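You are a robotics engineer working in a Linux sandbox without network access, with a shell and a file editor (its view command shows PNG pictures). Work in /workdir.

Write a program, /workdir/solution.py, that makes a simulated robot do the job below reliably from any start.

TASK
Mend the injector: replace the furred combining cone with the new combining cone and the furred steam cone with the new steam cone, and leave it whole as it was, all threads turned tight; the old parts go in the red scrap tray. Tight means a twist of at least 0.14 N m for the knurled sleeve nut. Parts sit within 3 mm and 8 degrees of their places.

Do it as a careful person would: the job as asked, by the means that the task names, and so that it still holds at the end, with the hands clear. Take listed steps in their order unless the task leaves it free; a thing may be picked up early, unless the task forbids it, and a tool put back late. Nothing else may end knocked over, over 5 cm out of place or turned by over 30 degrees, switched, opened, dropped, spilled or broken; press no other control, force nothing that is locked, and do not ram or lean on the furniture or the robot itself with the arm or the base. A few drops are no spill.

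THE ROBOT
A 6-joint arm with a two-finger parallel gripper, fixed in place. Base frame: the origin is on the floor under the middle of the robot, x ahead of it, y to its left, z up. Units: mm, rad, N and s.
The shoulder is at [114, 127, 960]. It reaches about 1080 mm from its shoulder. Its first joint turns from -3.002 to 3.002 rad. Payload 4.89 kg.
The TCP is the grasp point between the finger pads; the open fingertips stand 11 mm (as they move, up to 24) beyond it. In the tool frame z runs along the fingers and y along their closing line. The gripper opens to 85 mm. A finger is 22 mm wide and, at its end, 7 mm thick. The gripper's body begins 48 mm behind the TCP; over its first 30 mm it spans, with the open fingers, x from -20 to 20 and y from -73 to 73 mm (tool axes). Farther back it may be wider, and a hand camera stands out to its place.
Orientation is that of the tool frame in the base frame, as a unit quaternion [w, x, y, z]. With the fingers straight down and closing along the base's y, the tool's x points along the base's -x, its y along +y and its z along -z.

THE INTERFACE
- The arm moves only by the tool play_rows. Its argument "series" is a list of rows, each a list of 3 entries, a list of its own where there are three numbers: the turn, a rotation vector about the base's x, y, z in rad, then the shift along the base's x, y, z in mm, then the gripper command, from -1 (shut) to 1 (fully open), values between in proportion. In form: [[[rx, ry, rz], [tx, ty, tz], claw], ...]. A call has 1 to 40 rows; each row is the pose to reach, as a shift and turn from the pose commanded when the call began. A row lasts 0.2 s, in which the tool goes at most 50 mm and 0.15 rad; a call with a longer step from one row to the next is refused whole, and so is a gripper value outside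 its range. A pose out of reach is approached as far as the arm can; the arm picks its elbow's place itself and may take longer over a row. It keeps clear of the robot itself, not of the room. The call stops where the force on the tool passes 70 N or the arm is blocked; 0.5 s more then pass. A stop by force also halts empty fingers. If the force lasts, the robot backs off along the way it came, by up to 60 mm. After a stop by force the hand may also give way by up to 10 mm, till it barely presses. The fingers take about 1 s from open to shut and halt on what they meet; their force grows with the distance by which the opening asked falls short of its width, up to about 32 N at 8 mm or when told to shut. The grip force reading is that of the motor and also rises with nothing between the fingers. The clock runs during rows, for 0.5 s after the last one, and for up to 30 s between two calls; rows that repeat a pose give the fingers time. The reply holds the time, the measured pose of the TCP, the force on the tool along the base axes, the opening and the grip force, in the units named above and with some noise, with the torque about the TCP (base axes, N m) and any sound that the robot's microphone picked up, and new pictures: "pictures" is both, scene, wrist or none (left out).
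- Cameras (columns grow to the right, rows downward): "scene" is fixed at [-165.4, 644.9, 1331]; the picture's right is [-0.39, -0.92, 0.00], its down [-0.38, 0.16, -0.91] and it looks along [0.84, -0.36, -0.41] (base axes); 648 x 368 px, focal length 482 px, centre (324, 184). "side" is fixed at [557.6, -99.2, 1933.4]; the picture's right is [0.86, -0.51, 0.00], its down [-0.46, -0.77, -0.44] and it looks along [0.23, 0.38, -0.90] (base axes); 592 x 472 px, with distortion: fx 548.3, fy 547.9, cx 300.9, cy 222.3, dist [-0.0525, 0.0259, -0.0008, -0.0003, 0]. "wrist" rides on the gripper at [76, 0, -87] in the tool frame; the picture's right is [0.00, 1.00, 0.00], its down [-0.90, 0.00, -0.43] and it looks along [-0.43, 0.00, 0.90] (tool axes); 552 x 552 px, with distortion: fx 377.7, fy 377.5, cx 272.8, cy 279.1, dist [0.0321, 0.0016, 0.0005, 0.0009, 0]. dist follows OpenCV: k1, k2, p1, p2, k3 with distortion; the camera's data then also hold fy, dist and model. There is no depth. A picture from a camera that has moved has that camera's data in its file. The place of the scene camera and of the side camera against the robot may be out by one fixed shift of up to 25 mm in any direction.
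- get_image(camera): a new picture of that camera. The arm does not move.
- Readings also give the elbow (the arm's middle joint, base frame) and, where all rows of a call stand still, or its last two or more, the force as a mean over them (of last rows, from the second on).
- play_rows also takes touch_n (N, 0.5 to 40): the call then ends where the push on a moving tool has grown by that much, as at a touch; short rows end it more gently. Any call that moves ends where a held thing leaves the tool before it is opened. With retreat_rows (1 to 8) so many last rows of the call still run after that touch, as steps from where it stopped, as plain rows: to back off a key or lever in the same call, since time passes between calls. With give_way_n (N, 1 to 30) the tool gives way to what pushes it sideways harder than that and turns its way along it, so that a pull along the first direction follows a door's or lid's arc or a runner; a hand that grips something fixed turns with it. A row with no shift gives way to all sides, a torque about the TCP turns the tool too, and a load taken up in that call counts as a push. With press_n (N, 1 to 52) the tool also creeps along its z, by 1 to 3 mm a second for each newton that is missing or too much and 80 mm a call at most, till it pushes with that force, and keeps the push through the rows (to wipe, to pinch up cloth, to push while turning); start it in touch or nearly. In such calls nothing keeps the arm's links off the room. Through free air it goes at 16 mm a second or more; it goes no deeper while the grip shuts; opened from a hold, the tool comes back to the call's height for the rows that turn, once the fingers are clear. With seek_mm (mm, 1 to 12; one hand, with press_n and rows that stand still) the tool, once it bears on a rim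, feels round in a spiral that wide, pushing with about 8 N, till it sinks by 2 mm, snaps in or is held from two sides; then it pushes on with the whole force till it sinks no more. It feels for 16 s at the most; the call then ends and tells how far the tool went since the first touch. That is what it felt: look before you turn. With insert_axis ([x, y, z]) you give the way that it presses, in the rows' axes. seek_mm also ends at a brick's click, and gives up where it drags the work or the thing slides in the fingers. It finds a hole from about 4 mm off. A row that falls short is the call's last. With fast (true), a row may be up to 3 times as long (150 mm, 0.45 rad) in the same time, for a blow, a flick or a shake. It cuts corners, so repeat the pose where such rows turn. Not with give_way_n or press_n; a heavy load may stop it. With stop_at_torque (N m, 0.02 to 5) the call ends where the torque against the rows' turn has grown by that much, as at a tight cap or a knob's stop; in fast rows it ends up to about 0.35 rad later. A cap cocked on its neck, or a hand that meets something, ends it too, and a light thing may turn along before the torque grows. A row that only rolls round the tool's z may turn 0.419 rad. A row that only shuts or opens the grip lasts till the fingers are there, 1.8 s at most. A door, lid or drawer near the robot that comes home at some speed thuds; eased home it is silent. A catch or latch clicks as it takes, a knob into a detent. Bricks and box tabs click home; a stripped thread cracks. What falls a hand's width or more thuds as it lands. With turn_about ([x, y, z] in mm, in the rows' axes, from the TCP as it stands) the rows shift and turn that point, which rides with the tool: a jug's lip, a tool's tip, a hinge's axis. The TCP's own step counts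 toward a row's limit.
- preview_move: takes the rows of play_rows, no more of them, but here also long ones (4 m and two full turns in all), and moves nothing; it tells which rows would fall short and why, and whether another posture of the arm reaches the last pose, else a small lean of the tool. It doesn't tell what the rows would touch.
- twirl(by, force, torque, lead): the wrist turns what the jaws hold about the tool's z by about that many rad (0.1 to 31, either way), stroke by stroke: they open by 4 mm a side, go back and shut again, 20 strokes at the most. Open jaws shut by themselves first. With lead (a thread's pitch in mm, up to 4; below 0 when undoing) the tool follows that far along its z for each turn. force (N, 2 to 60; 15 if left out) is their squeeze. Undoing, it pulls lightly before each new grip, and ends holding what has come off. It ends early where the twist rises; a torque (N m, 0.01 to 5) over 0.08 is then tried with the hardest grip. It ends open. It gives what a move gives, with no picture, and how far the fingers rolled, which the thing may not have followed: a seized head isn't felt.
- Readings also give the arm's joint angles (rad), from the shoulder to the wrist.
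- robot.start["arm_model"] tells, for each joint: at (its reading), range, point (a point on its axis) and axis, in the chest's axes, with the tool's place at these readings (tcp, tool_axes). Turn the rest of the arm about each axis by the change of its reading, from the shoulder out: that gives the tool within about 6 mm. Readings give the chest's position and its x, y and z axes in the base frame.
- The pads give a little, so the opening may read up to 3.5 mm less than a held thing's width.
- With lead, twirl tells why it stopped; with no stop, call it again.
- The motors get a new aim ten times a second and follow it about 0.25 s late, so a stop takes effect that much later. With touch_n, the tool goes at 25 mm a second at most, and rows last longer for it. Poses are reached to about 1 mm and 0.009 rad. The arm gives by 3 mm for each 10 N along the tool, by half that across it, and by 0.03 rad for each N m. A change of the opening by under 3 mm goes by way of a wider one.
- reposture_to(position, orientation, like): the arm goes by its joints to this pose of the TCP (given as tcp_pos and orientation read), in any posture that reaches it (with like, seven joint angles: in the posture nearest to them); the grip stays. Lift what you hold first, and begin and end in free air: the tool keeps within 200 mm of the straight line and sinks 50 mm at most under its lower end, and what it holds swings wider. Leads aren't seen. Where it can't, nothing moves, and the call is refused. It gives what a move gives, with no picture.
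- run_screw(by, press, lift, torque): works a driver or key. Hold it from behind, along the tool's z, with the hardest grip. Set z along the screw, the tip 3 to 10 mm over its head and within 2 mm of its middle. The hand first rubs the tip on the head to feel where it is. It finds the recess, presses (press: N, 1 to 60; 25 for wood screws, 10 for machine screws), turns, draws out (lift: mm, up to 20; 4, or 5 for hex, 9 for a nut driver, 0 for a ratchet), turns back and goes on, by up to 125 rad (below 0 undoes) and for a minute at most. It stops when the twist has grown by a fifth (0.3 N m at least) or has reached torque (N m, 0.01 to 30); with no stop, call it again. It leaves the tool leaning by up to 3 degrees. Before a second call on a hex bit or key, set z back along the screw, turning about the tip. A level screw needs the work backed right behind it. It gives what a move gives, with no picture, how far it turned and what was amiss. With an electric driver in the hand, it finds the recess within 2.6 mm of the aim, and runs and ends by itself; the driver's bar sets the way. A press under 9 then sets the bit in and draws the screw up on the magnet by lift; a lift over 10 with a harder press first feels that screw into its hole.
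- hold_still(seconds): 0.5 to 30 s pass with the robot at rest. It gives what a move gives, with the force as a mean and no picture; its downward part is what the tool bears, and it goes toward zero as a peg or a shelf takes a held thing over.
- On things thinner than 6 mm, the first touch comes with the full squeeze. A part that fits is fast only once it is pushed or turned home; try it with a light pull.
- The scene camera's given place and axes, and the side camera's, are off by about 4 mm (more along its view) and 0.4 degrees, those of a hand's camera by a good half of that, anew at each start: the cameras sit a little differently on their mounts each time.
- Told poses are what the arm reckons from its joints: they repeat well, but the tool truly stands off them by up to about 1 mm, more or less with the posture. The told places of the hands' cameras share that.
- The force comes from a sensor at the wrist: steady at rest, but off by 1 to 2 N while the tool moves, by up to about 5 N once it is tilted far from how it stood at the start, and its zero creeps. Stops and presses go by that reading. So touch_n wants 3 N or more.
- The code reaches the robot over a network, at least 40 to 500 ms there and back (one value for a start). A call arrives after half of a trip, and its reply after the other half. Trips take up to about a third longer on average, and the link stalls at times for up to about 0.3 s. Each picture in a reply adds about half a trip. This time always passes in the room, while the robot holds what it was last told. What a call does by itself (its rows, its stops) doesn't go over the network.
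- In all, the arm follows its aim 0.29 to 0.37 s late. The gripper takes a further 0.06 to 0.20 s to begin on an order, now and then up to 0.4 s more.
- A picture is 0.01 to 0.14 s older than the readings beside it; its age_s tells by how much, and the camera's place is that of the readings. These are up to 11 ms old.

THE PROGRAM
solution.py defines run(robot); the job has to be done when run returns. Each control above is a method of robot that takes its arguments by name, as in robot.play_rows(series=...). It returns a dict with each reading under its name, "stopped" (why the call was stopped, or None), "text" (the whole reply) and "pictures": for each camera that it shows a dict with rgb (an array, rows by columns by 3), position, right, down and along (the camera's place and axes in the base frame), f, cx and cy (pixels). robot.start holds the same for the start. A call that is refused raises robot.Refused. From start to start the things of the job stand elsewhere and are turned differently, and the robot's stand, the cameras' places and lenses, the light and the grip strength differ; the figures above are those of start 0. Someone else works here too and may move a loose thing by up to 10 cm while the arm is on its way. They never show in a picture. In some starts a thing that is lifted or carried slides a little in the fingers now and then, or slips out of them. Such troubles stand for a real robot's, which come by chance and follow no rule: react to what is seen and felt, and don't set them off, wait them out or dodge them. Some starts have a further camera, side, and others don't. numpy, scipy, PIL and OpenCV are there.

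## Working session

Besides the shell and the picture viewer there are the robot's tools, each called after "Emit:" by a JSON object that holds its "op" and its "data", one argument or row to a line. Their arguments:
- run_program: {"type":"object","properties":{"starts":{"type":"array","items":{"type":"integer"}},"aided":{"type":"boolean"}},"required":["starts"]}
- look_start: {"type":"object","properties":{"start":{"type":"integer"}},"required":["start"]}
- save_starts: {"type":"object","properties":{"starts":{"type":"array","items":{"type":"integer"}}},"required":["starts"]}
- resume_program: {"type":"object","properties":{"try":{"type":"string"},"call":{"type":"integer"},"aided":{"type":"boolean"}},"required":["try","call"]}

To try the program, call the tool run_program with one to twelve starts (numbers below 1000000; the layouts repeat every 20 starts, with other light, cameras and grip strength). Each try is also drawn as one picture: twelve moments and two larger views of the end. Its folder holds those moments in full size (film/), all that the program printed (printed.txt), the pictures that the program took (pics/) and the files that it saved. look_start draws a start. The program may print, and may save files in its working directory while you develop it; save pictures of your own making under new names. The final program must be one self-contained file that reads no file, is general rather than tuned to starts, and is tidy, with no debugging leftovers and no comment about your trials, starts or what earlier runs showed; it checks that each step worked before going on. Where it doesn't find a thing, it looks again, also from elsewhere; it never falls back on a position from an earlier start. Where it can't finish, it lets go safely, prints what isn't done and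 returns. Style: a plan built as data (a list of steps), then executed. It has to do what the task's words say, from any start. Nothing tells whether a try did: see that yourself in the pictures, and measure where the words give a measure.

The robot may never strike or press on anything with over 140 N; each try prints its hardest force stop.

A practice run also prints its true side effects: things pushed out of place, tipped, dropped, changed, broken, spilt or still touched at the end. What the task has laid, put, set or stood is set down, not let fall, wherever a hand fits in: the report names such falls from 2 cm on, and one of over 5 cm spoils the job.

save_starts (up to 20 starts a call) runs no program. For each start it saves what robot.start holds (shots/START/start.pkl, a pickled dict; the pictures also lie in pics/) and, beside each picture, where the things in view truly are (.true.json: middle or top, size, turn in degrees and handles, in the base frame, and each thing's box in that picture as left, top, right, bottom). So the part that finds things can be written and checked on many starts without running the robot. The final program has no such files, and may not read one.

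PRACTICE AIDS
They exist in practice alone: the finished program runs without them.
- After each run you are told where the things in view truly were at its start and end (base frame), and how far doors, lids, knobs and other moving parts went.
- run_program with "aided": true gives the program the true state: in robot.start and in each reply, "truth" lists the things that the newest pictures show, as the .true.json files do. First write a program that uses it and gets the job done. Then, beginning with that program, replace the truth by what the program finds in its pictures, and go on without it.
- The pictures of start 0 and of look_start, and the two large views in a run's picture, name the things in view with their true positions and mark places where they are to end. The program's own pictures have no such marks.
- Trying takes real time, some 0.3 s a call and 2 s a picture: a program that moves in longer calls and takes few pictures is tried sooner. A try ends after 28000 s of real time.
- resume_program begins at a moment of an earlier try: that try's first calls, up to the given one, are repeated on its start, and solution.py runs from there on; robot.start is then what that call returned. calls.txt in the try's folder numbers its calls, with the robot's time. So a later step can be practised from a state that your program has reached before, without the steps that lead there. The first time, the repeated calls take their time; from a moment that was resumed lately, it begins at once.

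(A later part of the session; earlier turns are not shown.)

```bash
cd /workdir && cat src/6_*.py src/7_*.py
```

```text
# ---------------------------------------------------------------- the job

class Job:
    """What is known of the work, and the actions that the plan is made of."""

    def __init__(self, robot):
        self.arm, self.reach = Arm(robot), Reach(robot.start)
        self.start = self.arm.tool
        self.pictures = robot.start["pictures"]
        self.optics = Optics(self.pictures["wrist"])
        self.bench = self.planner = None
        self.injector = None  # the foot of its axis
        self.stack = [BODY, OLD_COMBINING, OLD_STEAM, NUT]
        self.top = None       # height of the uppermost face on the injector, over the bench
        self.poses = {}       # of the loose parts, as last seen or put down
        self.surveys = 0

    # ------------------------------------------------------------ moving and looking

    def go(self, goal):
        if self.planner:
            self.arm.follow(self.planner.route(self.arm.tool, goal, self.arm.opening, bool(self.arm.load)))
        else:
            self.arm.follow(path_through([self.reach.blendable(self.arm.tool), self.reach.blendable(goal)]))

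    def rise(self):
        if stopped := self.arm.slide_to(self.reach.above(self.arm.tool, HOVER), 8):
            raise Mishap(f"lifting was stopped ({stopped})")

    def look(self, goal=None):
        if goal is not None:
            self.go(goal)
        picture = self.arm.picture()
        return View(picture, self.arm.tool, self.arm.opening, self.optics)

    def look_round(self, target, count, **options):
        return [self.look(goal) for goal in self.planner.vantages(target, self.arm.opening, count, **options)]

    def adopt(self, bench):
        eye = (np.array(self.pictures["wrist"]["position"]) - self.start.tcp) @ self.start.axes
        self.bench, self.planner = bench, Planner(self.reach, bench, eye)
        foot = bench.slabs[BASE].centre
        if self.injector is None or np.linalg.norm(foot - self.injector) > 4:
            self.injector = foot
        for part, pose in self.poses.items():
            self.note(part, pose)

    def survey(self, centre, height):
        """Views of the bench from a row of stations high over it; each survey stands somewhere else."""
        along = (0, 65, -65)[self.surveys % 3]
        self.surveys += 1
        distance = np.hypot(*centre[:2])
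        stations = []
        for offset, lean in ((260, 0), (130, 0.22), (0, 0), (-130, 0.22), (-260, 0)):
            yaw = heading(centre) + (offset + along) / distance
            place = min(distance - 90, 760) * level(yaw) + UP * (height + TALL + 45)
            stations.append(ToolPose(place, tool_axes(yaw, lean)))
        if not self.arm.load:
            self.arm.set_opening(0)
        if heading(self.arm.tool.tcp) < heading(centre):
            stations.reverse()
        return [self.look(station) for station in stations]

    def spot_face(self, view, shape, guess, reach):
        spot, clarity = spot_rings(view, shape, guess, reach)
        if clarity < LEAST_CLARITY:
            raise Mishap("a part is no longer where it was")
        return spot

    def sight_injector(self):
        """Look down on the top of the injector, and follow it if it has shifted."""
        face = self.injector + UP * self.top
        self.arm.set_opening(45)
        spot = self.spot_face(self.look(ToolPose(face + UP * HOVER, tool_axes(heading(face)))), self.stack[-1].shape, face, 6)
        if np.linalg.norm(spot - face) > 1.5:
            self.injector = self.injector + spot - face

    def feel_top(self, highest, force=None):
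        """Touch the top of the injector with shut fingers, and press on it if asked; gives its z."""
        self.arm.set_opening(0)
        tips = Hold(np.array([0, 0, fingertip(0)]), 0.0)
        goal = self.planner.upright(tips, self.injector + UP * highest, 0)
        self.go(self.reach.above(goal, 12))
        if not self.arm.feel_to(shifted(goal, -UP * min(highest - MOUTH.seat + 4, 62)), 1.5):
            raise Mishap("the injector is no longer where it was")
        height = held_pose(self.arm.tool, tips).at[2]
        if force:
            self.arm.press(force)
            self.arm.slide_to(shifted(self.arm.tool, UP * 6), 3)
            self.arm.feel_to(shifted(self.arm.tool, -UP * 12), 1.5)
            height = held_pose(self.arm.tool, tips).at[2]
        self.rise()
        return height

    def note(self, part, pose):
        """Enter a loose part in the map."""
        centre = middle(part.shape, pose)
        radius = part.shape.radius if abs(pose.axis[2]) > 0.8 else part.shape.length / 2
        self.poses[part] = pose
        self.bench.forget_loose(centre, part.shape.length / 2)
        self.bench.loose.append(Post(np.append(centre[:2], np.concatenate(outline(part.shape, pose))[:, 2].max()), radius + 1))

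    def others(self, part):
        return [(other.shape, pose) for other, pose in self.poses.items() if other is not part]

    def inspect(self, part, spot):
        """The exact pose of the part near a spot, or None if something else lies there."""
        views, floors = self.look_round(spot, 3), self.bench.floors(spot)
        fits = {rival: fit_part(views, rival, spot, floors, self.others(part))
                for rival in PARTS if rival.colour == part.colour}
        pose, overlap = fits[part]
        if overlap < max(LEAST_OVERLAP, *(fit[1] for fit in fits.values())):
            return None
        if is_upright(pose):
            spots = [spot_rings(view, part.shape, pose.at, 3)[0] for view in views]
            face, miss = triangulate(views, spots, pose.at[2], 0.5)
            pose = Pose(face, -UP) if miss < 1 else pose
        return pose

    def likely_spots(self, part):
        """The survey's patches of the part's colour that may be the part, the likeliest first."""
        rated, others = [], self.others(part)
        for spot in self.bench.spots(part.colour, others):
            overlap = fit_part(self.bench.views, part, spot, self.bench.floors(spot), others)[1]
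            if overlap > 0.2:
                rated.append((overlap - np.linalg.norm(spot - self.injector) / 1000, spot))
        return [spot for _, spot in sorted(rated, key=lambda rating: -rating[0])]

    def on_injector(self, part):
        return part is self.stack[-1] or self.top > self.stack[-1].shape.seat + 4

    def locate(self, part):
        """The pose of a part that is on the injector, where it was last, or among the survey's patches."""
        if self.on_injector(part):
            return Pose(self.injector + UP * self.top, -UP)
        known = self.poses.pop(part, None)
        for spot in [middle(part.shape, known)] if known else self.likely_spots(part)[:4]:
            if pose := self.inspect(part, spot):
                self.note(part, pose)
                return pose
        raise Mishap(f"the {part.name} was not found")

    # ------------------------------------------------------------ handling parts

    def last_look(self, part, pose):
        """Make sure from right over a part that it is still there, and correct its place."""
        view = self.look()
        if is_upright(pose):
            return Pose(self.spot_face(view, part.shape, pose.at, 4), pose.axis)
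        if Silhouettes([view], part, middle(part.shape, pose), self.others(part)).overlap(pose) < 0.35:
            raise Mishap(f"the {part.name} is no longer where it was")
        return pose

    def pick(self, part, seen, most_cant):
        shape, threaded = part.shape, part is NUT and self.on_injector(part)
        self.poses.pop(part, None)
        if threaded:
            hold = Hold(np.array([0, 0, fingertip(2 * shape.radius) - shape.depths[0]]), 0.0)
            grasp = self.planner.upright(hold, seen.at, shape.jaws, STROKE)
        else:
            grasp = self.planner.grasp(shape, seen, most_cant)
        self.arm.set_opening(shape.jaws)
        self.go(self.reach.above(grasp, HOVER))
        pose = self.last_look(part, seen)
        grasp = shifted(grasp, pose.at - seen.at)
        if threaded:
            self.injector = self.injector + pose.at - seen.at
        if self.arm.feel_to(shifted(grasp, UP * 4), 4) or self.arm.feel_to(grasp, 1.5):
            if self.arm.tool.tcp[2] > grasp.tcp[2] + 3:
                raise Mishap(f"the fingers met something on the way to the {part.name}")
            self.arm.slide_to(shifted(self.arm.tool, UP * 1.5), 1.5)
        hold = hold_of(self.arm.tool, pose)
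        self.arm.set_opening(0)
        if not self.arm.spans(part, 1.6):
            self.arm.set_opening(max(shape.jaws, self.arm.opening + 6))
            raise Mishap(f"the fingers did not close on the {part.name}")
        if threaded:
            self.undo_thread()
        self.arm.load = Load(part, hold)
        self.bench.forget_loose(middle(shape, pose), shape.length / 2)
        if part is self.stack[-1]:
            self.stack.pop()
        self.top = self.stack[-1].shape.seat
        self.rise()

    def feel_axis(self):
        """The gripped nut centres the hand on the injector's axis, along the line on which the fingers close."""
        closing = self.arm.tool.axes[:, 1] * (1, 1, 0)
        self.injector = self.injector + closing * ((self.arm.tool.tcp - self.injector) @ closing)

    def turn_nut(self, height, angle, rows, **options):
        """Turn the gripped nut, following its thread from a height; gives why it stopped, or None."""
        self.feel_axis()
        stopped = self.arm.roll(np.append(self.injector[:2], height), angle, angle * THREAD_LEAD, rows, **options)
        self.feel_axis()
        return stopped

    def grip_anew(self, height, angle):
        """Let go of the nut, wind the hand back by an angle and grip again at a height."""
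        self.arm.set_opening(SLEEVE.jaws + 2)
        self.arm.roll(np.append(self.injector[:2], height), angle, 0, int(abs(angle) / 0.38) + 2)
        self.arm.set_opening(0)

    def undo_thread(self):
        """Unscrew the gripped nut until a light pull lifts it."""
        height = self.arm.tool.tcp[2]
        for _ in range(MOST_STROKES):
            self.turn_nut(height, STROKE, 16)
            if self.arm.gives_to_pull():
                return
            height += STROKE * THREAD_LEAD
            self.grip_anew(height, -STROKE)
        self.arm.set_opening(SLEEVE.jaws)
        raise Mishap("the sleeve nut does not come off")

    def tighten_thread(self):
        """Screw the gripped nut down until it is snug and has then stopped two slow turns; tells whether it has."""
        height, unwound, stops = self.arm.tool.tcp[2], self.reach.posture(self.arm.tool).roll, 0
        for _ in range(MOST_STROKES):
            angle, torque = (0.58, TIGHT_TORQUE) if stops else (STROKE, SNUG_TORQUE)
            stops = stops + 1 if self.turn_nut(height - SCREWING_PUSH, -angle, 40, stop_at_torque=torque) else 0
            if stops == 3:
                return True
            self.grip_anew(height, self.reach.posture(self.arm.tool).roll - unwound)
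        return False

    def lower(self, goal, margin):
        """Bring the held part over a goal and down until it bears, slowly over the last stretch."""
        self.go(self.reach.above(goal, HOVER))
        if not (self.arm.feel_to(shifted(goal, UP * margin), 4) or self.arm.feel_to(shifted(goal, -UP * 8), 1.5)):
            raise Mishap(f"the {self.arm.load.part.name} met nothing to rest on")

    def release(self):
        self.arm.set_opening(self.arm.load.part.shape.jaws)
        self.rise()

    def set_down(self, spots):
        part, hold = self.arm.load
        goal = self.planner.placement(part.shape, hold, spots)
        self.lower(goal, 14)
        if self.arm.tool.tcp[2] > goal.tcp[2] + 14:
            raise Mishap(f"something is in the way of the {part.name}")
        self.note(part, held_pose(goal, hold))
        self.release()

    def put_aside(self):
        self.set_down(self.planner.spare_spots(24))

    def take(self, part, most_cant):
        """Get the part into the hand at no more than this cant, setting it down in between if need be."""
        for _ in range(4):
            self.pick(part, self.locate(part), most_cant)
            if abs(self.arm.load.hold.cant) <= most_cant:
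                return
            self.put_aside()
        raise Mishap(f"the {part.name} could not be gripped the right way round")

    def bring_onto_injector(self, part, most_cant, way_in, sweep=0.0):
        """Fetch the part and press it lightly onto the injector; if it was left there askew, start afresh."""
        if self.on_injector(part):
            self.park(part)
        self.sight_injector()
        self.take(part, most_cant)
        goal = self.planner.upright(self.arm.load.hold, self.injector + UP * part.shape.seat, part.shape.jaws, sweep)
        self.lower(goal, way_in + 8)
        self.arm.press(SEATING_FORCE)
        if self.arm.tool.tcp[2] > goal.tcp[2] + way_in - 2:
            self.arm.press(SEATING_FORCE, seek_mm=4)
        if self.arm.tool.tcp[2] > goal.tcp[2] + way_in - 2:
            raise Mishap(f"the {part.name} does not go on")

    def check_seated(self, part, force=None):
        self.top = self.feel_top(part.shape.seat + 10, force) - self.bench.height
        if abs(self.top - part.shape.seat) > 1.5:
            raise Mishap(f"the {part.name} sits {self.top - part.shape.seat:+.1f} mm off its seat")
        self.stack.append(part)

    # ------------------------------------------------------------ steps

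    def find_bench(self):
        """Look out over the room, first where the scene camera points, until tray and injector show."""
        camera = self.pictures["scene"]
        aim = heading(np.array(camera["position"]) + 1100 * np.array(camera["along"]))
        self.arm.set_opening(0)
        views, area, heights = [], Area(np.zeros(3), 1300, 5), self.start.tcp[2] - np.arange(180, 520, 7)
        for turn in (0.05, 0.25, 0.45, 0.7, -0.2, -0.5, -0.8, -1.1, 1.0, 1.3, 1.6):
            yaw = np.clip(aim + turn, -2.5, 2.5)
            views.append(self.look(ToolPose(620 * level(yaw) + UP * (self.start.tcp[2] + 60), tool_axes(yaw, 0.3))))
            height = len(views) > 2 and find_bench_height(views, area, heights)
            if height and (base := find_slab(views, BASE, area, height)):
                views = self.survey(base.centre, height + 10)
                height = find_bench_height(views, Area(base.centre, 480, 3), height + np.arange(-42, 43, 3)) or height
                return self.adopt(Bench(views, base.centre, height))
        raise Mishap("the injector and the scrap tray were not found")

    def calibrate(self):
        """Learn the camera's mount and the bench's height by viewing and touching the sleeve nut."""
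        face, outward = self.injector + UP * SLEEVE.seat, heading(self.injector)
        views, spots = [], []
        self.arm.set_opening(45)
        for turn, height, inward in ((0, 110, 50), (1.5, 100, 40), (1.5, 50, 10), (0, 50, 10), (-1.5, 50, 10), (-1.5, 100, 40)):
            views.append(self.look(ToolPose(face + UP * height - inward * level(outward), tool_axes(outward + turn))))
            spots.append(self.spot_face(views[-1], SLEEVE, face, 16 if len(views) < 3 else 9))
            face = triangulate(views, spots, face[2], 5)[0]
        pixels = [view.pixels(spot) for view, spot in zip(views, spots)]
        face = solve_mount(views, pixels, face, 20)[0]
        self.injector = face - UP * SLEEVE.seat
        face[2] = self.feel_top(SLEEVE.seat + 8)
        face, misfit = solve_mount(views, pixels, face, 0.2)
        if misfit > 1:
            self.optics.mount[:] = 0
            raise Mishap("the views of the sleeve nut disagree")
        for view in self.bench.views:
            view.place_camera()
        self.injector, self.top = face - UP * SLEEVE.seat, SLEEVE.seat
        self.adopt(Bench(self.bench.views, self.injector, self.injector[2]))

    def park(self, part):
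        self.take(part, np.pi)
        self.put_aside()

    def scrap(self, part):
        pose = self.locate(part)
        if self.bench.in_tray(middle(part.shape, pose)):
            return
        self.pick(part, pose, np.pi)
        tray = self.bench.slabs[TRAY]
        if not self.bench.tray_stands_still(self.look_round(tray.centre + UP * TRAY.height, 1, distances=(170, 220))[0]):
            raise Mishap("the scrap tray has been moved")
        spots = tray.points(grid((-28, 28, 0), (0, -15, 15))) + UP * TRAY_FLOOR
        self.set_down([spot for spot in spots if self.bench.clearance(spot + UP * 10) > 18] or spots)
        view = self.look()
        round_it = middle(part.shape, self.poses[part]) + grid(*[np.arange(-28, 29, 2)] * 2, [0])
        if 4 * (view.sample(view.furred * view.free, round_it) > 0.5).sum() < 40:
            raise Mishap(f"the {part.name} does not show in the tray")

    def fit(self, part):
        self.bring_onto_injector(part, MOST_CANT, part.shape.length - part.shape.head)
        self.release()
        self.check_seated(part, SEATING_FORCE)

    def screw_on(self, part):
        self.bring_onto_injector(part, 0.06, 16, -STROKE)
        self.arm.load = None
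        tight = self.tighten_thread()
        self.arm.set_opening(part.shape.jaws)
        self.rise()
        if not tight:
            raise Mishap(f"the {part.name} does not come tight")
        self.check_seated(part)

    def withdraw(self):
        """Leave the hand empty and clear of the work."""
        if self.bench:
            self.rise()
            if self.arm.load:
                self.put_aside()
            yaw = heading(self.injector)
            self.go(ToolPose(self.injector - 220 * level(yaw) + UP * (TALL + 20), tool_axes(yaw)))

    def regroup(self):
        """After a mishap: back off, find out afresh where everything is and empty the hand."""
        if self.bench:
            self.rise()
            self.adopt(Bench(self.survey(self.injector, self.bench.height), self.injector, self.bench.height))
            if self.arm.load:
                self.put_aside()
            if self.top is not None:
                self.top = self.feel_top(self.stack[-1].shape.seat + 45) - self.bench.height

# ---------------------------------------------------------------- the plan

Step = namedtuple("Step", "text action arguments")

PLAN = [
    Step("find the injector and map the bench", Job.find_bench, ()),
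    Step("calibrate the wrist camera", Job.calibrate, ()),
    Step("find the new combining cone", Job.locate, (NEW_COMBINING,)),
    Step("find the new steam cone", Job.locate, (NEW_STEAM,)),
    Step("unscrew the sleeve nut and stand it aside", Job.park, (NUT,)),
    Step("put the furred steam cone in the scrap tray", Job.scrap, (OLD_STEAM,)),
    Step("put the furred combining cone in the scrap tray", Job.scrap, (OLD_COMBINING,)),
    Step("fit the new combining cone", Job.fit, (NEW_COMBINING,)),
    Step("fit the new steam cone", Job.fit, (NEW_STEAM,)),
    Step("screw the sleeve nut on tight", Job.screw_on, (NUT,)),
    Step("take the hand clear", Job.withdraw, ()),
]


def carry_out(job, step):
    """Try a step until it has worked, looking afresh after each mishap; tells whether it has."""
    for attempt in range(ATTEMPTS):
        try:
            if attempt:
                job.regroup()
            step.action(job, *step.arguments)
            return True
        except Mishap as mishap:
            print(f"{step.text}: {mishap}")
    return False


def run(robot):
    job = Job(robot)
    for index, step in enumerate(PLAN):
        if not carry_out(job, step):
            carry_out(job, PLAN[-1])
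            print("Not done: " + "; ".join(left.text for left in PLAN[index:]))
            return
    print("The injector is mended.")
```

```bash
cd /workdir && cat dev.py probe.py fault.py off.py tools.py p1.py; cat lg; for f in t20 t21 t22 t25; do echo "--- $f"; cat $f.py; done; ls runs | tail -30
```

```text
# ================================================================ development logging
import pickle as _pk, time as _tm
np.set_printoptions(precision=2, suppress=True, linewidth=220)
_S = {"n": 0, "truth": {}, "job": None, "t": 0}
def _log(*a):
    with open("log.txt", "a") as f: print(*a, file=f)
def _fmt(x):
    if isinstance(x, (Part, Slab)): return x.name
    if isinstance(x, Shape): return f"shape{x.length}"
    if isinstance(x, ToolPose):
        if x.tcp.ndim > 1: return f"path[{len(x.tcp)}]"
        return f"<{x.tcp.round(1)} yaw{np.degrees(heading(x.axes[:,1])-np.pi/2):.0f} tilt{np.degrees(np.arccos(np.clip(-x.axes[2,2],-1,1))):.0f}>"
    if isinstance(x, View): return f"v{x._n}"
    if isinstance(x, Hold): return f"Hold({x.at.round(2)},{np.degrees(x.cant):.1f}deg)"
    if isinstance(x, (list, tuple)): return "(" + ", ".join(map(_fmt, x[:7])) + ")"
    if isinstance(x, (float, np.floating)): return f"{x:.3f}"
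    if isinstance(x, Area) or (isinstance(x, np.ndarray) and x.size > 12): return ""
    if isinstance(x, (Job, Planner, Bench, Arm)) or callable(x): return ""
    return str(x)
def _trace(owner, name, enter=False):
    f = owner[name] if isinstance(owner, dict) else getattr(owner, name)
    def g(*a, **k):
        if enter: _log(f"== {name}", _fmt(a))
        t = _tm.process_time(); r = f(*a, **k)
        if not enter: _log(f"   . {name}", _fmt(a), "->", _fmt(r), f"[{_tm.process_time()-t:.1f}s]" if _tm.process_time()-t > 0.5 else "")
        return r
    owner.__setitem__(name, g) if isinstance(owner, dict) else setattr(owner, name, g)
for _n in ("spot_rings", "triangulate", "solve_mount", "fit_part", "find_bench_height"): _trace(globals(), _n)
for _n in ("grasp", "upright", "placement"): _trace(Planner, _n)
for _n in ("tray_stands_still",): _trace(Bench, _n)
for _n in ("pick", "survey", "sight_injector", "inspect", "set_down", "bring_onto_injector", "check_seated", "regroup", "withdraw"): _trace(Job, _n, True)
for _n in ("feel_top", "last_look"): _trace(Job, _n)
_view_init = View.__init__
def _vi(self, picture, tool, opening, optics):
    _view_init(self, picture, tool, opening, optics); self._n = _S["n"]
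    _pk.dump(dict(pic={**picture, "rgb": cv2.imencode(".png", picture["rgb"])[1]}, tool=tuple(tool), opening=opening, mount=optics.mount.copy(), cast=optics.cast, truth=dict(_S["truth"])), open(f"v{self._n}.pkl", "wb"))
View.__init__ = _vi
_adopt = Job.adopt
def _ad(self, bench):
    _adopt(self, bench)
    _log("   . bench", bench.height, {s.name: p and (p.centre[:2].round(1).tolist(), round(float(np.degrees(p.yaw)))) for s, p in bench.slabs.items()}, [p.top.round().tolist() for p in bench.loose], "mount", self.optics.mount * [1, 1, 1, 1e3, 1e3, 1e3], "views", [v._n for v in bench.views])
Job.adopt = _ad
_route = Planner.route
def _rt(self, start, goal, opening, loaded):
    p = _route(self, start, goal, opening, loaded); r = self.room(p, (opening,))
    if r.min() < 3: _log("   ! route room", r.min().round(0), "at", r.argmin(), "of", len(r))
    return p
Planner.route = _rt
_room = Planner.grasp
def _gr(self, shape, pose, most):
    g = _room(self, shape, pose, most)
    _log("   . room", self.room(ToolPose(g.tcp[None], g.axes[None]), (2 * shape.radius, shape.jaws), middle(shape, pose), HOVER), _fmt(hold_of(g, pose)))
    return g
Planner.grasp = _gr
_cmd = Arm.command
def _c(self, control, **k):
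    r = _cmd(self, control, **k); R = self.reading; _S["n"] += 1
    o = {a: b for a, b in k.items() if a not in ("series", "insert_axis")}
    tr = ""
    if R.get("pictures") and R.get("truth"):
        _S["truth"].update({t["name"]: t for t in R["truth"]})
        if self.load:
            for t in R["truth"]:
                if t["name"].endswith(self.load.part.name):
                    _log("   . TRUE HOLD middle", ((np.array(t["centre"]) - self.tool.tcp) @ self.tool.axes).round(1), "believed", (self.load.hold.at + held_axis(self.load.hold.cant) * self.load.part.shape.length / 2).round(1), "tilt", t["tilt"], "believed", round(float(np.degrees(np.arccos(np.clip(-held_pose(self.tool, self.load.hold).axis[2], -1, 1))))))
        tr = "|| " + " ".join(f"[{t['name'].replace(' cone','').replace('knurled sleeve ','').replace('combining','comb')} {t['centre']} t{t['tilt']}]" for t in R["truth"] if t["name"].endswith(("cone", "sleeve nut", "injector body")) and "centre" in t)
    extra = " ".join(l for l in R["text"].split("\n") if not l.startswith(("chest", "elbow", "joint", "orient", "t:", "tcp", "ft_", "gripper", "grasp", "mean", "stopped", "pictures", "wrist")))[:260]
    _log(f"{_S['n']} t{R['t']:.0f} {control[:4]}{len(k.get('series', ''))} {o or ''} {_fmt(self.tool)} roll{R['joint angles'][-1]:.2f} w{R['gripper_width']} F{R['ft_force']} T{R['ft_torque'][2]}", ("STOP " + r[:70]) if r else "", extra, tr)
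    return r
Arm.command = _c
_co = carry_out
def carry_out(job, step):
    _log("#####", step.text); return _co(job, step)
_print = print
def print(*a, **k):
    if not k: _log("PRINT", *a); _print(f"[{_S['n']}]", *a)
    else: _print(*a, **k)


def _probe(self):
    face = self.injector + UP * SLEEVE.seat
    hold = Hold(np.array([0, 0, fingertip(27) - 30]), 0.0)
    grasp = self.planner.upright(hold, face, SLEEVE.jaws, 1.0)
    self.arm.set_opening(SLEEVE.jaws); self.go(self.reach.above(grasp, HOVER)); self.arm.slide_to(grasp, 4); self.arm.set_opening(0)
    h = self.arm.tool.tcp[2]; held = 0; r0 = self.reach.posture(self.arm.tool).roll
    for tq in (0.12, 0.145, 0.17, 0.195, 0.22):
        if not self.turn_nut(h - 3, 0.45, 40, stop_at_torque=tq): break
        held = tq
        self.grip_anew(h, self.reach.posture(self.arm.tool).roll - r0)
    print("PROBE held", held)
    self.arm.set_opening(SLEEVE.jaws); self.rise()
PLAN.insert(-1, Step("probe", _probe, ()))


_follow = Arm.follow
def _fo(self, path):
    F = _S.setdefault("fault", None)
    if F is None:
        rng = np.random.default_rng(int(self.robot.start["pictures"]["scene"]["rgb"].astype(np.int64).sum()))
        F = _S["fault"] = {"rng": rng, "left": [[NUT, int(rng.integers(2))], [PARTS[1 + int(rng.integers(4))], 0]]}
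        _log("   . FAULTS", [(p.name, k) for p, k in F["left"]])
    for f in F["left"]:
        if self.load and f[0] is self.load.part and len(path.tcp) > 3:
            f[1] -= 1
            if f[1] < 0:
                F["left"].remove(f)
                cut = int(len(path.tcp) * F["rng"].uniform(0.3, 0.9)) + 1
                _follow(self, entry(path, slice(0, cut)))
                load = self.load
                self.set_opening(load.part.shape.jaws); self.set_opening(0); self.load = load
                print("INJECTED DROP", load.part.name, self.tool.tcp.round())
                self.play([self.STILL])
    return _follow(self, path)
Arm.follow = _fo
from tools import *
import time
exec(''.join(open(f).read() for f in sorted(glob.glob('/workdir/src/[1-6]*.py'))))
def O(s): return Optics(load(s if s not in (25,31) else {25:5,31:11}[s])['pictures']['wrist'])
def V(run,n,mount):
    x=X(run,n);l=x['last'];q=l['orientation']
    return View(x['pic'],ToolPose(np.array(l['tcp_pos']),Rotation.from_quat(q[1:]+q[:1]).as_matrix()),l['gripper_width'],mount)
np.set_printoptions(precision=2,suppress=True,linewidth=200)
def draw_bench(b,extra=()):
    num=sum(np.stack([v.flatten(np.exp(v.log[...,c])*v.free,b.area,b.height) for c in range(3)],-1) for v in b.views)
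    den=sum(v.flatten(v.free,b.area,b.height) for v in b.views)
    im=np.clip(num/np.maximum(den,1e-3)[...,None],0,255).astype(np.uint8).copy()
    cols=[(255,128,128),(255,255,255),(0,255,255),(255,128,0),(255,255,0),(255,0,255)]
    for k,c in enumerate(cols):
        cv2.drawContours(im,cv2.findContours((b.distances[...,k]<0).astype(np.uint8),cv2.RETR_LIST,cv2.CHAIN_APPROX_SIMPLE)[0],-1,c,1)
    cv2.drawContours(im,cv2.findContours((b.spare>35).astype(np.uint8),cv2.RETR_LIST,cv2.CHAIN_APPROX_SIMPLE)[0],-1,(0,160,0),1)
    for ps,c in ((b.sockets,(0,0,255)),(b.loose,(0,255,0))):
        for p in ps: cv2.circle(im,tuple(int(x) for x in b.area.cells(p.top)),int(p.radius/b.area.step),c,1)
    for p in extra: cv2.drawMarker(im,tuple(int(x) for x in b.area.cells(p)),(255,255,255),cv2.MARKER_CROSS,5)
    return im[::-1].copy()
def L(run,n,op=None):
    x=pickle.load(open(glob.glob(f'/workdir/runs/{run}/v{n}.pkl')[0],'rb'));x['pic']['rgb']=cv2.imdecode(x['pic']['rgb'],1)
    if op is None:
        op=Optics.__new__(Optics);op.cast=x['cast'];op.mount=x['mount']
    v=View(x['pic'],ToolPose(*x['tool']),x['opening'],op);v.truth=x['truth'];v.n=n
    v.rgb=cv2.undistort(x['pic']['rgb'],v.lens,np.array(x['pic']['dist'],float));return v
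import pickle,json,glob,cv2,numpy as np
def load(s): return pickle.load(open(f'/workdir/shots/{s}/start.pkl','rb'))
def truth(s):
    seen={}
    for f in glob.glob(f'/workdir/shots/{s}/pics/*.true.json'):
        for t in json.load(open(f))['things']: seen[t['name']]=t
    return seen
def proj(p,X):
    X=np.atleast_2d(np.array(X,float))-np.array(p['position'])
    x=X@np.array(p['right']);y=X@np.array(p['down']);z=X@np.array(p['along'])
    x=x/z;y=y/z
    d=p.get('dist',[0]*5); r2=x*x+y*y
    k=1+d[0]*r2+d[1]*r2*r2+d[4]*r2**3
    xd=x*k+2*d[2]*x*y+d[3]*(r2+2*x*x); yd=y*k+d[2]*(r2+2*y*y)+2*d[3]*x*y
    return np.stack([p['f']*xd+p['cx'],p.get('fy',p['f'])*yd+p['cy']],1)
def ortho(p,x0,x1,y0,y1,z,res):
    xs=np.arange(x0,x1,res);ys=np.arange(y1,y0,-res)
    X,Y=np.meshgrid(xs,ys)
    uv=proj(p,np.stack([X.ravel(),Y.ravel(),np.full(X.size,z)],1)).reshape(X.shape+(2,)).astype(np.float32)
    return cv2.remap(p['rgb'],uv[...,0],uv[...,1],cv2.INTER_CUBIC)
def sheet(ims,cols,name,labels=None):
    h=max(i.shape[0] for i in ims); w=max(i.shape[1] for i in ims)
    rows=-(-len(ims)//cols)
    out=np.zeros((rows*h,cols*w,3),np.uint8)
    for k,i in enumerate(ims):
        r,c=divmod(k,cols); out[r*h:r*h+i.shape[0],c*w:c*w+i.shape[1]]=i if i.ndim==3 else i[...,None]
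        if labels: cv2.putText(out,str(labels[k]),(c*w+4,r*h+16),0,0.5,(255,255,0),1)
    cv2.imwrite(f'/workdir/viz/{name}.png',out[:,:,::-1])
def crop(im,u,v,r,z):
    M=np.array([[z,0,-(u-r)*z],[0,z,-(v-r)*z]],float)
    return cv2.warpAffine(im,M,(int(2*r*z),int(2*r*z)),flags=cv2.INTER_CUBIC)
def X(run,n): return pickle.load(open(glob.glob(f'/workdir/runs/{run}*/x_{n}.pkl')[0],'rb'))
def ray(p,uv):
    K=np.array([[p['f'],0,p['cx']],[0,p.get('fy',p['f']),p['cy']],[0,0,1.]])
    n=cv2.undistortPoints(np.array(uv,float).reshape(-1,1,2),K,np.array(p.get('dist',[0.]*5),float)).reshape(-1,2)
    d=n[:,:1]*np.array(p['right'])+n[:,1:]*np.array(p['down'])+np.array(p['along'])
    return d/np.linalg.norm(d,axis=1,keepdims=True)
def tri(obs):
    A=np.zeros((3,3));b=np.zeros(3)
    for p,uv in obs:
        d=ray(p,uv)[0];M=np.eye(3)-np.outer(d,d);A+=M;b+=M@np.array(p['position'])
    return np.linalg.solve(A,b)
def onz(p,uv,z):
    d=ray(p,uv);o=np.array(p['position']);return o+d*((z-o[2])/d[:,2:])
import re
def sub(f, a, b, n=1):
    p=f'/workdir/src/{f}'; import glob; p=glob.glob(p+'*')[0]; s=open(p).read()
    assert s.count(a)>=1, (f, a[:60])
    assert n==0 or s.count(a)==n, (f, a[:60], s.count(a))
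    open(p,'w').write(s.replace(a,b))
def between(f, a, b, new):
    import glob; p=glob.glob(f'/workdir/src/{f}*')[0]; s=open(p).read()
    i=s.index(a); j=s.index(b,i+1) if b else len(s)
    open(p,'w').write(s[:i]+new+s[j:])
#!/usr/bin/env python3
# lg run from to [t]  -> compact log
import sys,re,glob
run,a,b=sys.argv[1],int(sys.argv[2]),int(sys.argv[3]); opt=sys.argv[4] if len(sys.argv)>4 else ''
n=0
for l in open(f'/workdir/runs/{run}/log.txt'):
    l=l.rstrip(); m=re.match(r'(\d+) t',l)
    if m: n=int(m[1])
    if not a<=n<=b: continue
    if m:
        l,_,tr=l.partition('||')
        l=l.replace("{'pictures': 'wrist'}",'PIC').replace('the force on the tool changed by as much as was ask','touch').replace('stopped in ','').replace("{'touch_n': 4}",'T4')
        if 'q' in opt and not any(k in l for k in ('STOP','press','T4')) and not ('PIC' in l and 't' in opt): continue
        if 'q' in opt and re.search(r' 120[3-6]\.|  ?124[3-6]\.',l) and 'STOP' not in l: continue
        if 'f' not in opt: l=re.sub(r' F\[.*?\]','',l)
        if 't' in opt:
            key=sys.argv[5] if len(sys.argv)>5 else ''
            l+=' '.join(x for x in re.findall(r'\[[a-z ]+ \[.*?\] t\d+\]',tr) if key in x).replace('.0','')
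    elif 'q' in opt and any(k in l for k in ('spot_rings','. upright')): continue
    l=re.sub(r'fit_part \(\((v\d+).*?\), ([a-z ]+),.*->',r'fit_part \1 \2 ->',l)
    l=re.sub(r' +',' ',l).replace('(, ','(').replace('[ ','[')
    print(l[:230])
--- t20
from off import *
import re,os
cases=[]
for run in sorted(os.listdir('runs')):
    if not os.path.exists(f'runs/{run}/log.txt') or int(run[:3])<16: continue
    cur=None
    for l in open(f'runs/{run}/log.txt'):
        m=re.match(r'== inspect \(, ([a-z ]+), \[(.*?)\]',l)
        if m: cur=(m[1],np.array(m[2].split(),float)); continue
        m=re.search(r'fit_part \(\(v(\d+), v(\d+), v(\d+)\), ([a-z ]+),.*-> (.*)',l)
        if m and cur and m[4]==cur[0]:
            ns=[int(m[i]) for i in (1,2,3)]
            if not os.path.exists(f'runs/{run}/v{ns[2]}.pkl'): continue
            tr=L(run,ns[2]).truth
            t=[t for k,t in tr.items() if k.endswith(cur[0])]
            t=t[0] if t else None
            cases.append((run,ns,cur[0],cur[1],t))
            d=np.linalg.norm(np.array(t['centre'])-cur[1]) if t else 999
            print(len(cases)-1,run,ns,cur[0],'d%.0f'%d,t and (t['centre'],t['tilt']),re.sub(' +',' ',m[5])[:90])
            cur=None
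pickle.dump(cases,open('cases2.pkl','wb'))
print(cases[-1][-1])
--- t21
from off import *
import sys
cases=pickle.load(open('cases.pkl','rb'))
ims=[];lab=[]
for k in map(int,sys.argv[1:]):
    run,ns,name,spot,t=cases[k]
    op=None
    row=[];row2=[]
    for n in ns:
        v=L(run,n); c=np.array(t['centre']); u=v.pixels(c); r=24/v.mm_per_pixel(c); z=100/r
        im=crop(v.rgb,u[0],u[1],r,z)[:199,:199]; row.append(np.clip(im*1.3,0,255).astype(np.uint8))
        m=crop((v.brass*255).astype(np.uint8),u[0],u[1],r,z)[:199,:199]; f=crop((v.free*255).astype(np.uint8),u[0],u[1],r,z)[:199,:199]
        row2.append(np.stack([m,m,np.maximum(m,255-f)],-1))
        lab.append(f'{k} {v.mm_per_pixel(c):.2f}')
    ims+=row+row2; lab+=['']*3
sheet(ims,6,'a',lab)
--- t22
from off import *
import sys
cases=pickle.load(open('cases.pkl','rb'))
P={p.name:p for p in PARTS}
for k,(run,ns,name,spot,t) in enumerate(cases):
    if k in (1,5,6,7): continue
    vs=[L(run,n) for n in ns]; part=P[name]
    z=t['foot_top_z'][0] if np.linalg.norm(np.array(t['centre'])-spot)<30 else 860
    floors=[859.8] if z<866 else [859.8,869.8] if z<875 else [859.8,882.8]
    t0=time.process_time(); pose,ov=fit_part(vs,part,spot,floors,[]); dt=time.process_time()-t0
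    s=Silhouettes(vs,part,spot,[])
    riv=[fit_part(vs,r,spot,floors,[])[1] for r in PARTS if r.colour==part.colour and r is not part]
    print(k,name[4:9],'err',middle(part.shape,pose)-t['centre'],'tilt',t['tilt'],round(np.degrees(np.arccos(-pose.axis[2]))),'hd',round(np.degrees(heading(pose.axis))),'ov %.2f'%ov,np.array(riv),'%.1fs'%dt)
--- t25
from off import *
import re
def bench_of(run,which=1):
    ls=[l for l in open(f'runs/{run}/log.txt') if '. bench' in l]
    l=ls[which]; h=float(l.split()[2]); ns=eval(l.split('views')[1]); c=eval(re.search(r"'injector base': \((\[.*?\])",l)[1])
    op=None
    later=sorted(int(re.search(r'v(\d+)',f)[1]) for f in glob.glob(f'runs/{run}/v*.pkl'))
    op=L(run,[n for n in later if n>35][0]).optics
    return Bench([L(run,n,op) for n in ns],np.array(c+[h]),h)
def planner_of(run,which=1):
    s=int(run.split('start')[1]); st=load(s%20); b=bench_of(run,which)
    w,x,y,z=st['orientation']; tool=ToolPose(np.array(st['tcp_pos']),Rotation.from_quat([x,y,z,w]).as_matrix())
    return Planner(Reach(st),b,(np.array(st['pictures']['wrist']['position'])-tool.tcp)@tool.axes)
if __name__=='__main__':
  ims=[];lab=[]
  for s in (0,1,5,7,17,4):
    p=planner_of(f'015_start{s}'); b=p.bench
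    im=draw_bench(b)
    pl=b.area.places(np.moveaxis(np.indices(b.spare.shape)[::-1],0,-1)); P=np.dstack([pl,np.full(pl.shape[:2],b.height+34+HOVER)])
    sl=p.reach.posture(ToolPose(P,tool_axes(heading(P)))).slack
    m=(sl>8).astype(np.uint8)[::-1].copy()
    cv2.drawContours(im,cv2.findContours(m,cv2.RETR_LIST,cv2.CHAIN_APPROX_SIMPLE)[0],-1,(255,0,0),1)
    ims.append(im[110:530,110:530]); lab.append(s)
  sheet(ims,3,'a',lab)
009_start9
010_start4
011_start4
012_start4
013_start4
014_start4
015_start0
015_start1
015_start14
015_start17
015_start4
015_start5
015_start7
015_start9
016_start10
016_start11
016_start12
016_start13
016_start2
016_start3
016_start6
016_start8
017_start15
017_start16
017_start18
017_start19
017_start26
017_start30
017_start33
017_start51
```

```bash
cd /workdir && python3 t20.py | grep -i nut | cut -c1-200
```

```text
5 016_start10 [201, 203, 205] sleeve nut d2 ([692.0, 506.0, 881.0], 0) (([692.45 504.85 900.86], [ 0. 0. -1.]), 0.934) 
10 016_start11 [196, 198, 200] sleeve nut d1 ([489.0, 666.0, 881.0], 0) (([488.37 665.2 859.75], [0. 0. 1.]), 0.935) 
11 016_start11 [215, 217, 219] sleeve nut d0 ([506.0, 602.0, 881.0], 0) (([506.37 600.95 901.75], [ 0. 0. -1.]), 0.938) 
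12 016_start11 [346, 348, 350] sleeve nut d0 ([490.0, 664.0, 881.0], 0) (([489.59 663.65 901.75], [ 0. 0. -1.]), 0.897) 
13 016_start11 [477, 479, 481] sleeve nut d3 ([480.0, 668.0, 881.0], 0) (([480.12 667.27 901.75], [ 0. 0. -1.]), 0.902) 
18 016_start12 [190, 192, 195] sleeve nut d1 ([667.0, 613.0, 881.0], 0) (([667.53 612.78 902.06], [ 0. 0. -1.]), 0.921) 
23 016_start13 [200, 202, 204] sleeve nut d0 ([671.0, 462.0, 881.0], 0) (([669.46 461.73 901.85], [ 0. 0. -1.]), 0.921) 
24 016_start13 [316, 318, 320] sleeve nut d1 ([717.0, 477.0, 881.0], 0) (([715.43 477.94 901.85], [ 0. 0. -1.]), 0.938) 
29 016_start2 [193, 195, 198] sleeve nut d1 ([750.0, 502.0, 881.0], 0) (([750.93 501.73 901.38], [ 0. 0. -1.]), 0.911) 
34 016_start3 [191, 193, 195] sleeve nut d1 ([613.0, 560.0, 881.0], 0) (([613.03 559.04 902.06], [ 0. 0. -1.]), 0.934) 
39 016_start6 [197, 200, 203] sleeve nut d1 ([711.0, 536.0, 881.0], 0) (([711.26 536.87 902.18], [ 0. 0. -1.]), 0.946) 
45 016_start8 [202, 204, 207] sleeve nut d1 ([652.0, 608.0, 881.0], 0) (([652.65 609.33 901.28], [ 0. 0. -1.]), 0.904) 
51 017_start15 [224, 226, 229] sleeve nut d1 ([652.0, 423.0, 881.0], 0) (([651.58 423.79 902.47], [ 0. 0. -1.]), 0.945) 
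52 017_start15 [261, 263, 266] sleeve nut d329 ([699.0, 491.0, 907.0], 0) (([502.63 757.47 902.47], [ 0. 0. -1.]), 0.450) 
53 017_start15 [297, 299, 301] sleeve nut d329 ([699.0, 491.0, 907.0], 0) (([521.24 745.26 874.07], [-0.8 0.6 0. ]), 0.430) 
54 017_start15 [343, 345, 347] sleeve nut d330 ([699.0, 491.0, 907.0], 0) (([527.78 744.44 874.07], [-0.84 0.54 0. ]), 0.408) 
57 017_start16 [109, 111, 114] sleeve nut d0 ([651.0, 643.0, 874.0], 90) (([631.57 634.74 873.36], [0.91 0.41 0. ]), 0.942) 
62 017_start16 [294, 296, 299] sleeve nut d2 ([619.0, 568.0, 874.0], 90) (([608.88 586.92 873.36], [ 0.49 -0.87 0. ]), 0.911) 
63 017_start16 [315, 317, 319] sleeve nut d1 ([571.0, 617.0, 874.0], 90) (([589.49 606.63 873.36], [-0.87 0.49 0. ]), 0.932) 
64 017_start16 [334, 336, 338] sleeve nut d1 ([691.0, 537.0, 881.0], 0) (([691.49 537.02 901.76], [ 0. 0. -1.]), 0.945) 
67 017_start18 [107, 109, 112] sleeve nut d1724 ([-82.0, -478.0, 14.0], 90) (([397.84 936.3 901.98], [ 0. 0. -1.]), 0.419) 
68 017_start18 [142, 144, 147] sleeve nut d1723 ([-82.0, -478.0, 14.0], 90) (([396.57 931.76 901.98], [ 0. 0. -1.]), 0.412) 
69 017_start18 [163, 165, 168] sleeve nut d1724 ([-82.0, -478.0, 14.0], 90) (([397.02 934.94 901.98], [ 0. 0. -1.]), 0.414) 
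70 017_start18 [198, 200, 203] sleeve nut d1724 ([-82.0, -478.0, 14.0], 90) (([398.18 933.78 901.98], [ 0. 0. -1.]), 0.415) 
71 017_start18 [219, 221, 224] sleeve nut d1723 ([-82.0, -478.0, 14.0], 90) (([396.91 934.02 901.98], [ 0. 0. -1.]), 0.419) 
74 017_start19 [109, 111, 114] sleeve nut d399 ([768.0, 678.0, 874.0], 90) (([434.59 901.42 901.54], [ 0. 0. -1.]), 0.446) 
75 017_start19 [130, 132, 134] sleeve nut d3 ([768.0, 678.0, 874.0], 90) (([749.52 687.94 873.14], [ 0.87 -0.49 0. ]), 0.908) 
76 017_start19 [150, 152, 154] sleeve nut d2 ([768.0, 678.0, 874.0], 90) (([750.05 688.13 873.14], [ 0.86 -0.52 0. ]), 0.910) 
77 017_start19 [170, 172, 175] sleeve nut d398 ([768.0, 678.0, 874.0], 90) (([433.52 902.72 901.54], [ 0. 0. -1.]), 0.453) 
78 017_start19 [191, 193, 195] sleeve nut d3 ([768.0, 678.0, 874.0], 90) (([749.86 687.41 873.14], [ 0.88 -0.47 0. ]), 0.911) 
79 017_start19 [211, 213, 215] sleeve nut d3 ([768.0, 678.0, 874.0], 90) (([749.52 687.5 873.14], [ 0.88 -0.47 0. ]), 0.912) 
80 017_start19 [231, 233, 236] sleeve nut d399 ([768.0, 678.0, 874.0], 90) (([433.42 902.42 901.54], [ 0. 0. -1.]), 0.453) 
86 017_start26 [225, 227, 229] sleeve nut d82 ([798.0, 544.0, 881.0], 0) (([796.21 536.81 861.29], [-0.12 0. 0.99]), 0.627) 
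87 017_start26 [249, 251, 254] sleeve nut d7 ([798.0, 544.0, 881.0], 0) (([798. 545.01 901.88], [ 0. 0. -1.]), 0.931) 
88 017_start26 [269, 271, 273] sleeve nut d0 ([735.0, 516.0, 881.0], 0) (([734.59 516.08 901.88], [ 0. 0. -1.]), 0.940) 
89 017_start26 [304, 306, 308] sleeve nut d1173 ([-212.0, 447.0, 14.0], 90) (([495.91 876.64 873.48], [-0.92 -0.38 0. ]), 0.484) 
90 017_start26 [328, 330, 333] sleeve nut d1173 ([-212.0, 447.0, 14.0], 90) (([468.93 864.88 901.88], [ 0. 0. -1.]), 0.455) 
91 017_start26 [371, 373, 375] sleeve nut d1173 ([-212.0, 447.0, 14.0], 90) (([495.94 869.7 873.48], [-0.98 -0.19 0. ]), 0.490) 
92 017_start26 [395, 397, 399] sleeve nut d1173 ([-212.0, 447.0, 14.0], 90) (([469.8 865.85 901.88], [ 0. 0. -1.]), 0.459) 
105 017_start33 [109, 111, 113] sleeve nut d5 ([666.0, 473.0, 874.0], 90) (([671.48 495.79 873.97], [-0.2 -0.98 0. ]), 0.877) 
106 017_start33 [133, 135, 137] sleeve nut d0 ([633.0, 467.0, 874.0], 90) (([612.79 465.88 873.97], [1. 0.07 0. ]), 0.850) 
113 017_start33 [364, 366, 368] sleeve nut d2 ([599.0, 518.0, 874.0], 90) (([609.82 537.29 873.97], [-0.47 -0.88 0. ]), 0.941) 
114 017_start33 [384, 386, 388] sleeve nut d1 ([678.0, 464.0, 874.0], 90) (([668.46 447.22 873.97], [0.52 0.86 0. ]), 0.889) 
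115 017_start33 [402, 404, 406] sleeve nut d2 ([680.0, 461.0, 874.0], 90) (([670.46 443.47 873.97], [0.52 0.86 0. ]), 0.883) 
116 017_start33 [420, 422, 424] sleeve nut d2 ([678.0, 461.0, 874.0], 90) (([669.09 443.89 873.97], [0.51 0.86 0. ]), 0.903) 
117 017_start33 [456, 458, 460] sleeve nut d2 ([678.0, 461.0, 874.0], 90) (([668.09 443.64 873.97], [0.51 0.86 0. ]), 0.891) 
118 017_start33 [475, 477, 479] sleeve nut d3 ([604.0, 511.0, 874.0], 90) (([595.2 492.55 873.97], [0.47 0.88 0. ]), 0.951) 
119 017_start33 [493, 495, 497] sleeve nut d0 ([607.0, 511.0, 874.0], 89) (([597.99 493.05 873.97], [0.49 0.87 0. ]), 0.949) 
120 017_start33 [511, 513, 515] sleeve nut d1 ([606.0, 510.0, 874.0], 89) (([596.04 493.07 873.97], [0.52 0.86 0. ]), 0.930) 
121 017_start33 [547, 549, 551] sleeve nut d1 ([606.0, 510.0, 874.0], 89) (([596.04 493.07 873.97], [0.52 0.86 0. ]), 0.933) 
122 017_start33 [566, 568, 570] sleeve nut d2 ([669.0, 462.0, 874.0], 89) (([659.71 444.11 873.97], [0.49 0.87 0. ]), 0.889) 
123 017_start33 [584, 586, 588] sleeve nut d1 ([669.0, 463.0, 874.0], 89) (([659.37 445.45 873.97], [0.52 0.86 0. ]), 0.896) 
124 017_start33 [602, 604, 606] sleeve nut d2 ([669.0, 462.0, 874.0], 89) (([660.07 444.68 873.97], [0.49 0.87 0. ]), 0.906) 
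125 017_start33 [638, 640, 642] sleeve nut d2 ([669.0, 462.0, 874.0], 89) (([659.82 444.43 873.97], [0.49 0.87 0. ]), 0.891) 
126 017_start33 [657, 659, 661] sleeve nut d2 ([677.0, 462.0, 874.0], 89) (([667.76 444.91 873.97], [0.52 0.86 0. ]), 0.909) 
127 017_start33 [675, 677, 679] sleeve nut d2 ([677.0, 462.0, 874.0], 89) (([667.76 444.91 873.97], [0.52 0.86 0. ]), 0.897) 
128 017_start33 [693, 695, 697] sleeve nut d1 ([678.0, 462.0, 874.0], 89) (([668.14 444.58 873.97], [0.51 0.86 0. ]), 0.888) 
129 017_start33 [729, 731, 733] sleeve nut d3 ([677.0, 461.0, 874.0], 89) (([667.89 443.58 873.97], [0.51 0.86 0. ]), 0.907) 
130 017_start33 [748, 750, 752] sleeve nut d1 ([670.0, 463.0, 874.0], 89) (([660.68 446.38 873.97], [0.52 0.86 0. ]), 0.903) 
131 017_start33 [766, 768, 770] sleeve nut d2 ([670.0, 462.0, 874.0], 89) (([660.63 444.62 873.97], [0.49 0.87 0. ]), 0.878) 
132 017_start33 [784, 786, 788] sleeve nut d0 ([671.0, 463.0, 874.0], 89) (([661.18 445.38 873.97], [0.52 0.86 0. ]), 0.887) 
133 017_start33 [820, 822, 824] sleeve nut d2 ([670.0, 462.0, 874.0], 89) (([660.52 444.04 873.97], [0.49 0.87 0. ]), 0.909) 
134 017_start33 [839, 841, 843] sleeve nut d2 ([669.0, 462.0, 874.0], 89) (([660.13 444.8 873.97], [0.49 0.87 0. ]), 0.881) 
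135 017_start33 [857, 859, 861] sleeve nut d2 ([669.0, 462.0, 874.0], 89) (([660.13 444.8 873.97], [0.49 0.87 0. ]), 0.897) 
136 017_start33 [875, 877, 879] sleeve nut d1 ([669.0, 463.0, 874.0], 89) (([659.43 446.06 873.97], [0.52 0.86 0. ]), 0.899) 
137 017_start33 [911, 913, 915] sleeve nut d2 ([669.0, 462.0, 874.0], 89) (([659.06 444.23 873.97], [0.51 0.86 0. ]), 0.896) 
138 017_start33 [930, 932, 934] sleeve nut d1 ([670.0, 462.0, 874.0], 89) (([660.29 444.49 873.97], [0.52 0.86 0. ]), 0.872) 
139 017_start33 [948, 950, 952] sleeve nut d1 ([670.0, 462.0, 874.0], 89) (([660.88 444.15 873.97], [0.49 0.87 0. ]), 0.902) 
140 017_start33 [966, 968, 970] sleeve nut d1 ([670.0, 462.0, 874.0], 89) (([660.74 443.97 873.97], [0.49 0.87 0. ]), 0.892) 
141 017_start33 [1002, 1004, 1006] sleeve nut d1 ([670.0, 462.0, 874.0], 89) (([660.42 444.66 873.97], [0.51 0.86 0. ]), 0.905) 
142 017_start33 [1021, 1023, 1025] sleeve nut d1 ([670.0, 462.0, 874.0], 89) (([670.7 441.77 873.97], [0.01 1. 0. ]), 0.905) 
143 017_start33 [1039, 1041, 1043] sleeve nut d0 ([671.0, 463.0, 874.0], 89) (([671.7 442.77 873.97], [0.01 1. 0. ]), 0.892) 
144 017_start33 [1057, 1059, 1061] sleeve nut d1 ([670.0, 462.0, 874.0], 89) (([671.72 441.78 873.97], [-0.02 1. 0. ]), 0.885) 
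150 017_start51 [211, 213, 215] sleeve nut d1 ([488.0, 665.0, 881.0], 0) (([487.44 665.94 901.59], [ 0. 0. -1.]), 0.912) 
151 017_start51 [247, 249, 251] sleeve nut d5 ([539.0, 554.0, 881.0], 180) (([539.19 555.21 859.59], [0. 0. 1.]), 0.947) 
152 017_start51 [268, 270, 272] sleeve nut d1 ([520.0, 626.0, 881.0], 180) (([520.07 627.16 901.59], [ 0. 0. -1.]), 0.924) 
153 017_start51 [309, 311, 313] sleeve nut d1 ([488.0, 666.0, 881.0], 180) (([487.82 667.41 859.59], [0. 0. 1.]), 0.943) 
154 017_start51 [328, 330, 332] sleeve nut d2 ([425.0, 681.0, 881.0], 180) (([424.32 682.41 859.59], [0. 0. 1.]), 0.935) 
155 017_start51 [346, 348, 350] sleeve nut d1 ([457.0, 658.0, 881.0], 180) (([456.82 658.66 859.59], [0. 0. 1.]), 0.940) 
156 017_start51 [364, 366, 368] sleeve nut d1 ([424.0, 682.0, 881.0], 180) (([424.57 683.16 859.59], [0. 0. 1.]), 0.940) 
157 017_start51 [400, 402, 404] sleeve nut d2 ([457.0, 657.0, 881.0], 180) (([457.07 658.91 859.59], [0. 0. 1.]), 0.959) 
158 017_start51 [419, 421, 423] sleeve nut d0 ([504.0, 602.0, 881.0], 180) (([503.94 603.28 859.59], [0. 0. 1.]), 0.949) 
159 017_start51 [437, 439, 441] sleeve nut d0 ([504.0, 602.0, 881.0], 180) (([504.44 603.53 859.59], [0. 0. 1.]), 0.952) 
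160 017_start51 [455, 457, 459] sleeve nut d1 ([504.0, 603.0, 881.0], 180) (([503.94 603.78 859.59], [0. 0. 1.]), 0.957) 
161 017_start51 [491, 493, 495] sleeve nut d2 ([503.0, 603.0, 881.0], 180) (([502.94 604.03 859.59], [0. 0. 1.]), 0.946) 
162 017_start51 [510, 512, 514] sleeve nut d73 ([503.0, 603.0, 881.0], 180) (([456.82 658.91 859.59], [0. 0. 1.]), 0.957) 
163 017_start51 [528, 530, 532] sleeve nut d2 ([457.0, 657.0, 881.0], 180) (([457.32 657.91 859.59], [0. 0. 1.]), 0.951) 
164 017_start51 [546, 548, 550] sleeve nut d1 ([456.0, 658.0, 881.0], 180) (([456.32 659.91 859.59], [0. 0. 1.]), 0.951) 
165 017_start51 [582, 584, 586] sleeve nut d2 ([457.0, 657.0, 881.0], 180) (([457.07 658.66 859.59], [0. 0. 1.]), 0.952) 
166 017_start51 [601, 603, 605] sleeve nut d72 ([457.0, 657.0, 881.0], 180) (([503.32 604.41 859.59], [0. 0. 1.]), 0.957) 
167 017_start51 [619, 621, 623] sleeve nut d1 ([504.0, 602.0, 881.0], 180) (([503.57 603.41 859.59], [0. 0. 1.]), 0.952) 
168 017_start51 [637, 639, 641] sleeve nut d1 ([504.0, 602.0, 881.0], 180) (([503.07 603.41 859.59], [0. 0. 1.]), 0.955) 
169 017_start51 [673, 675, 677] sleeve nut d1 ([503.0, 603.0, 881.0], 180) (([503.32 603.91 859.59], [0. 0. 1.]), 0.952) 
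170 017_start51 [692, 694, 696] sleeve nut d72 ([503.0, 603.0, 881.0], 180) (([456.07 659.16 859.59], [0. 0. 1.]), 0.951) 
171 017_start51 [710, 712, 714] sleeve nut d72 ([503.0, 603.0, 881.0], 180) (([456.82 659.16 859.59], [0. 0. 1.]), 0.946) 
172 017_start51 [728, 730, 732] sleeve nut d1 ([456.0, 658.0, 881.0], 180) (([456.07 659.16 859.59], [0. 0. 1.]), 0.957) 
173 017_start51 [764, 766, 768] sleeve nut d1 ([457.0, 657.0, 881.0], 180) (([457.32 658.41 859.59], [0. 0. 1.]), 0.960) 
174 017_start51 [783, 785, 787] sleeve nut d1 ([529.0, 578.0, 881.0], 180) (([528.94 579.28 859.59], [0. 0. 1.]), 0.956) 
175 017_start51 [801, 803, 805] sleeve nut d1 ([529.0, 578.0, 881.0], 180) (([529.19 578.78 859.59], [0. 0. 1.]), 0.957) 
176 017_start51 [819, 821, 823] sleeve nut d1 ([529.0, 578.0, 881.0], 180) (([528.94 579.28 859.59], [0. 0. 1.]), 0.953) 
{'name': 'knurled sleeve nut', 'centre': [529.0, 578.0, 881.0], 'size': [28.0, 28.0, 42.0], 'yaw': 31.0, 'tilt': 180, 'foot_top_z': [860.0, 902.0]}
```

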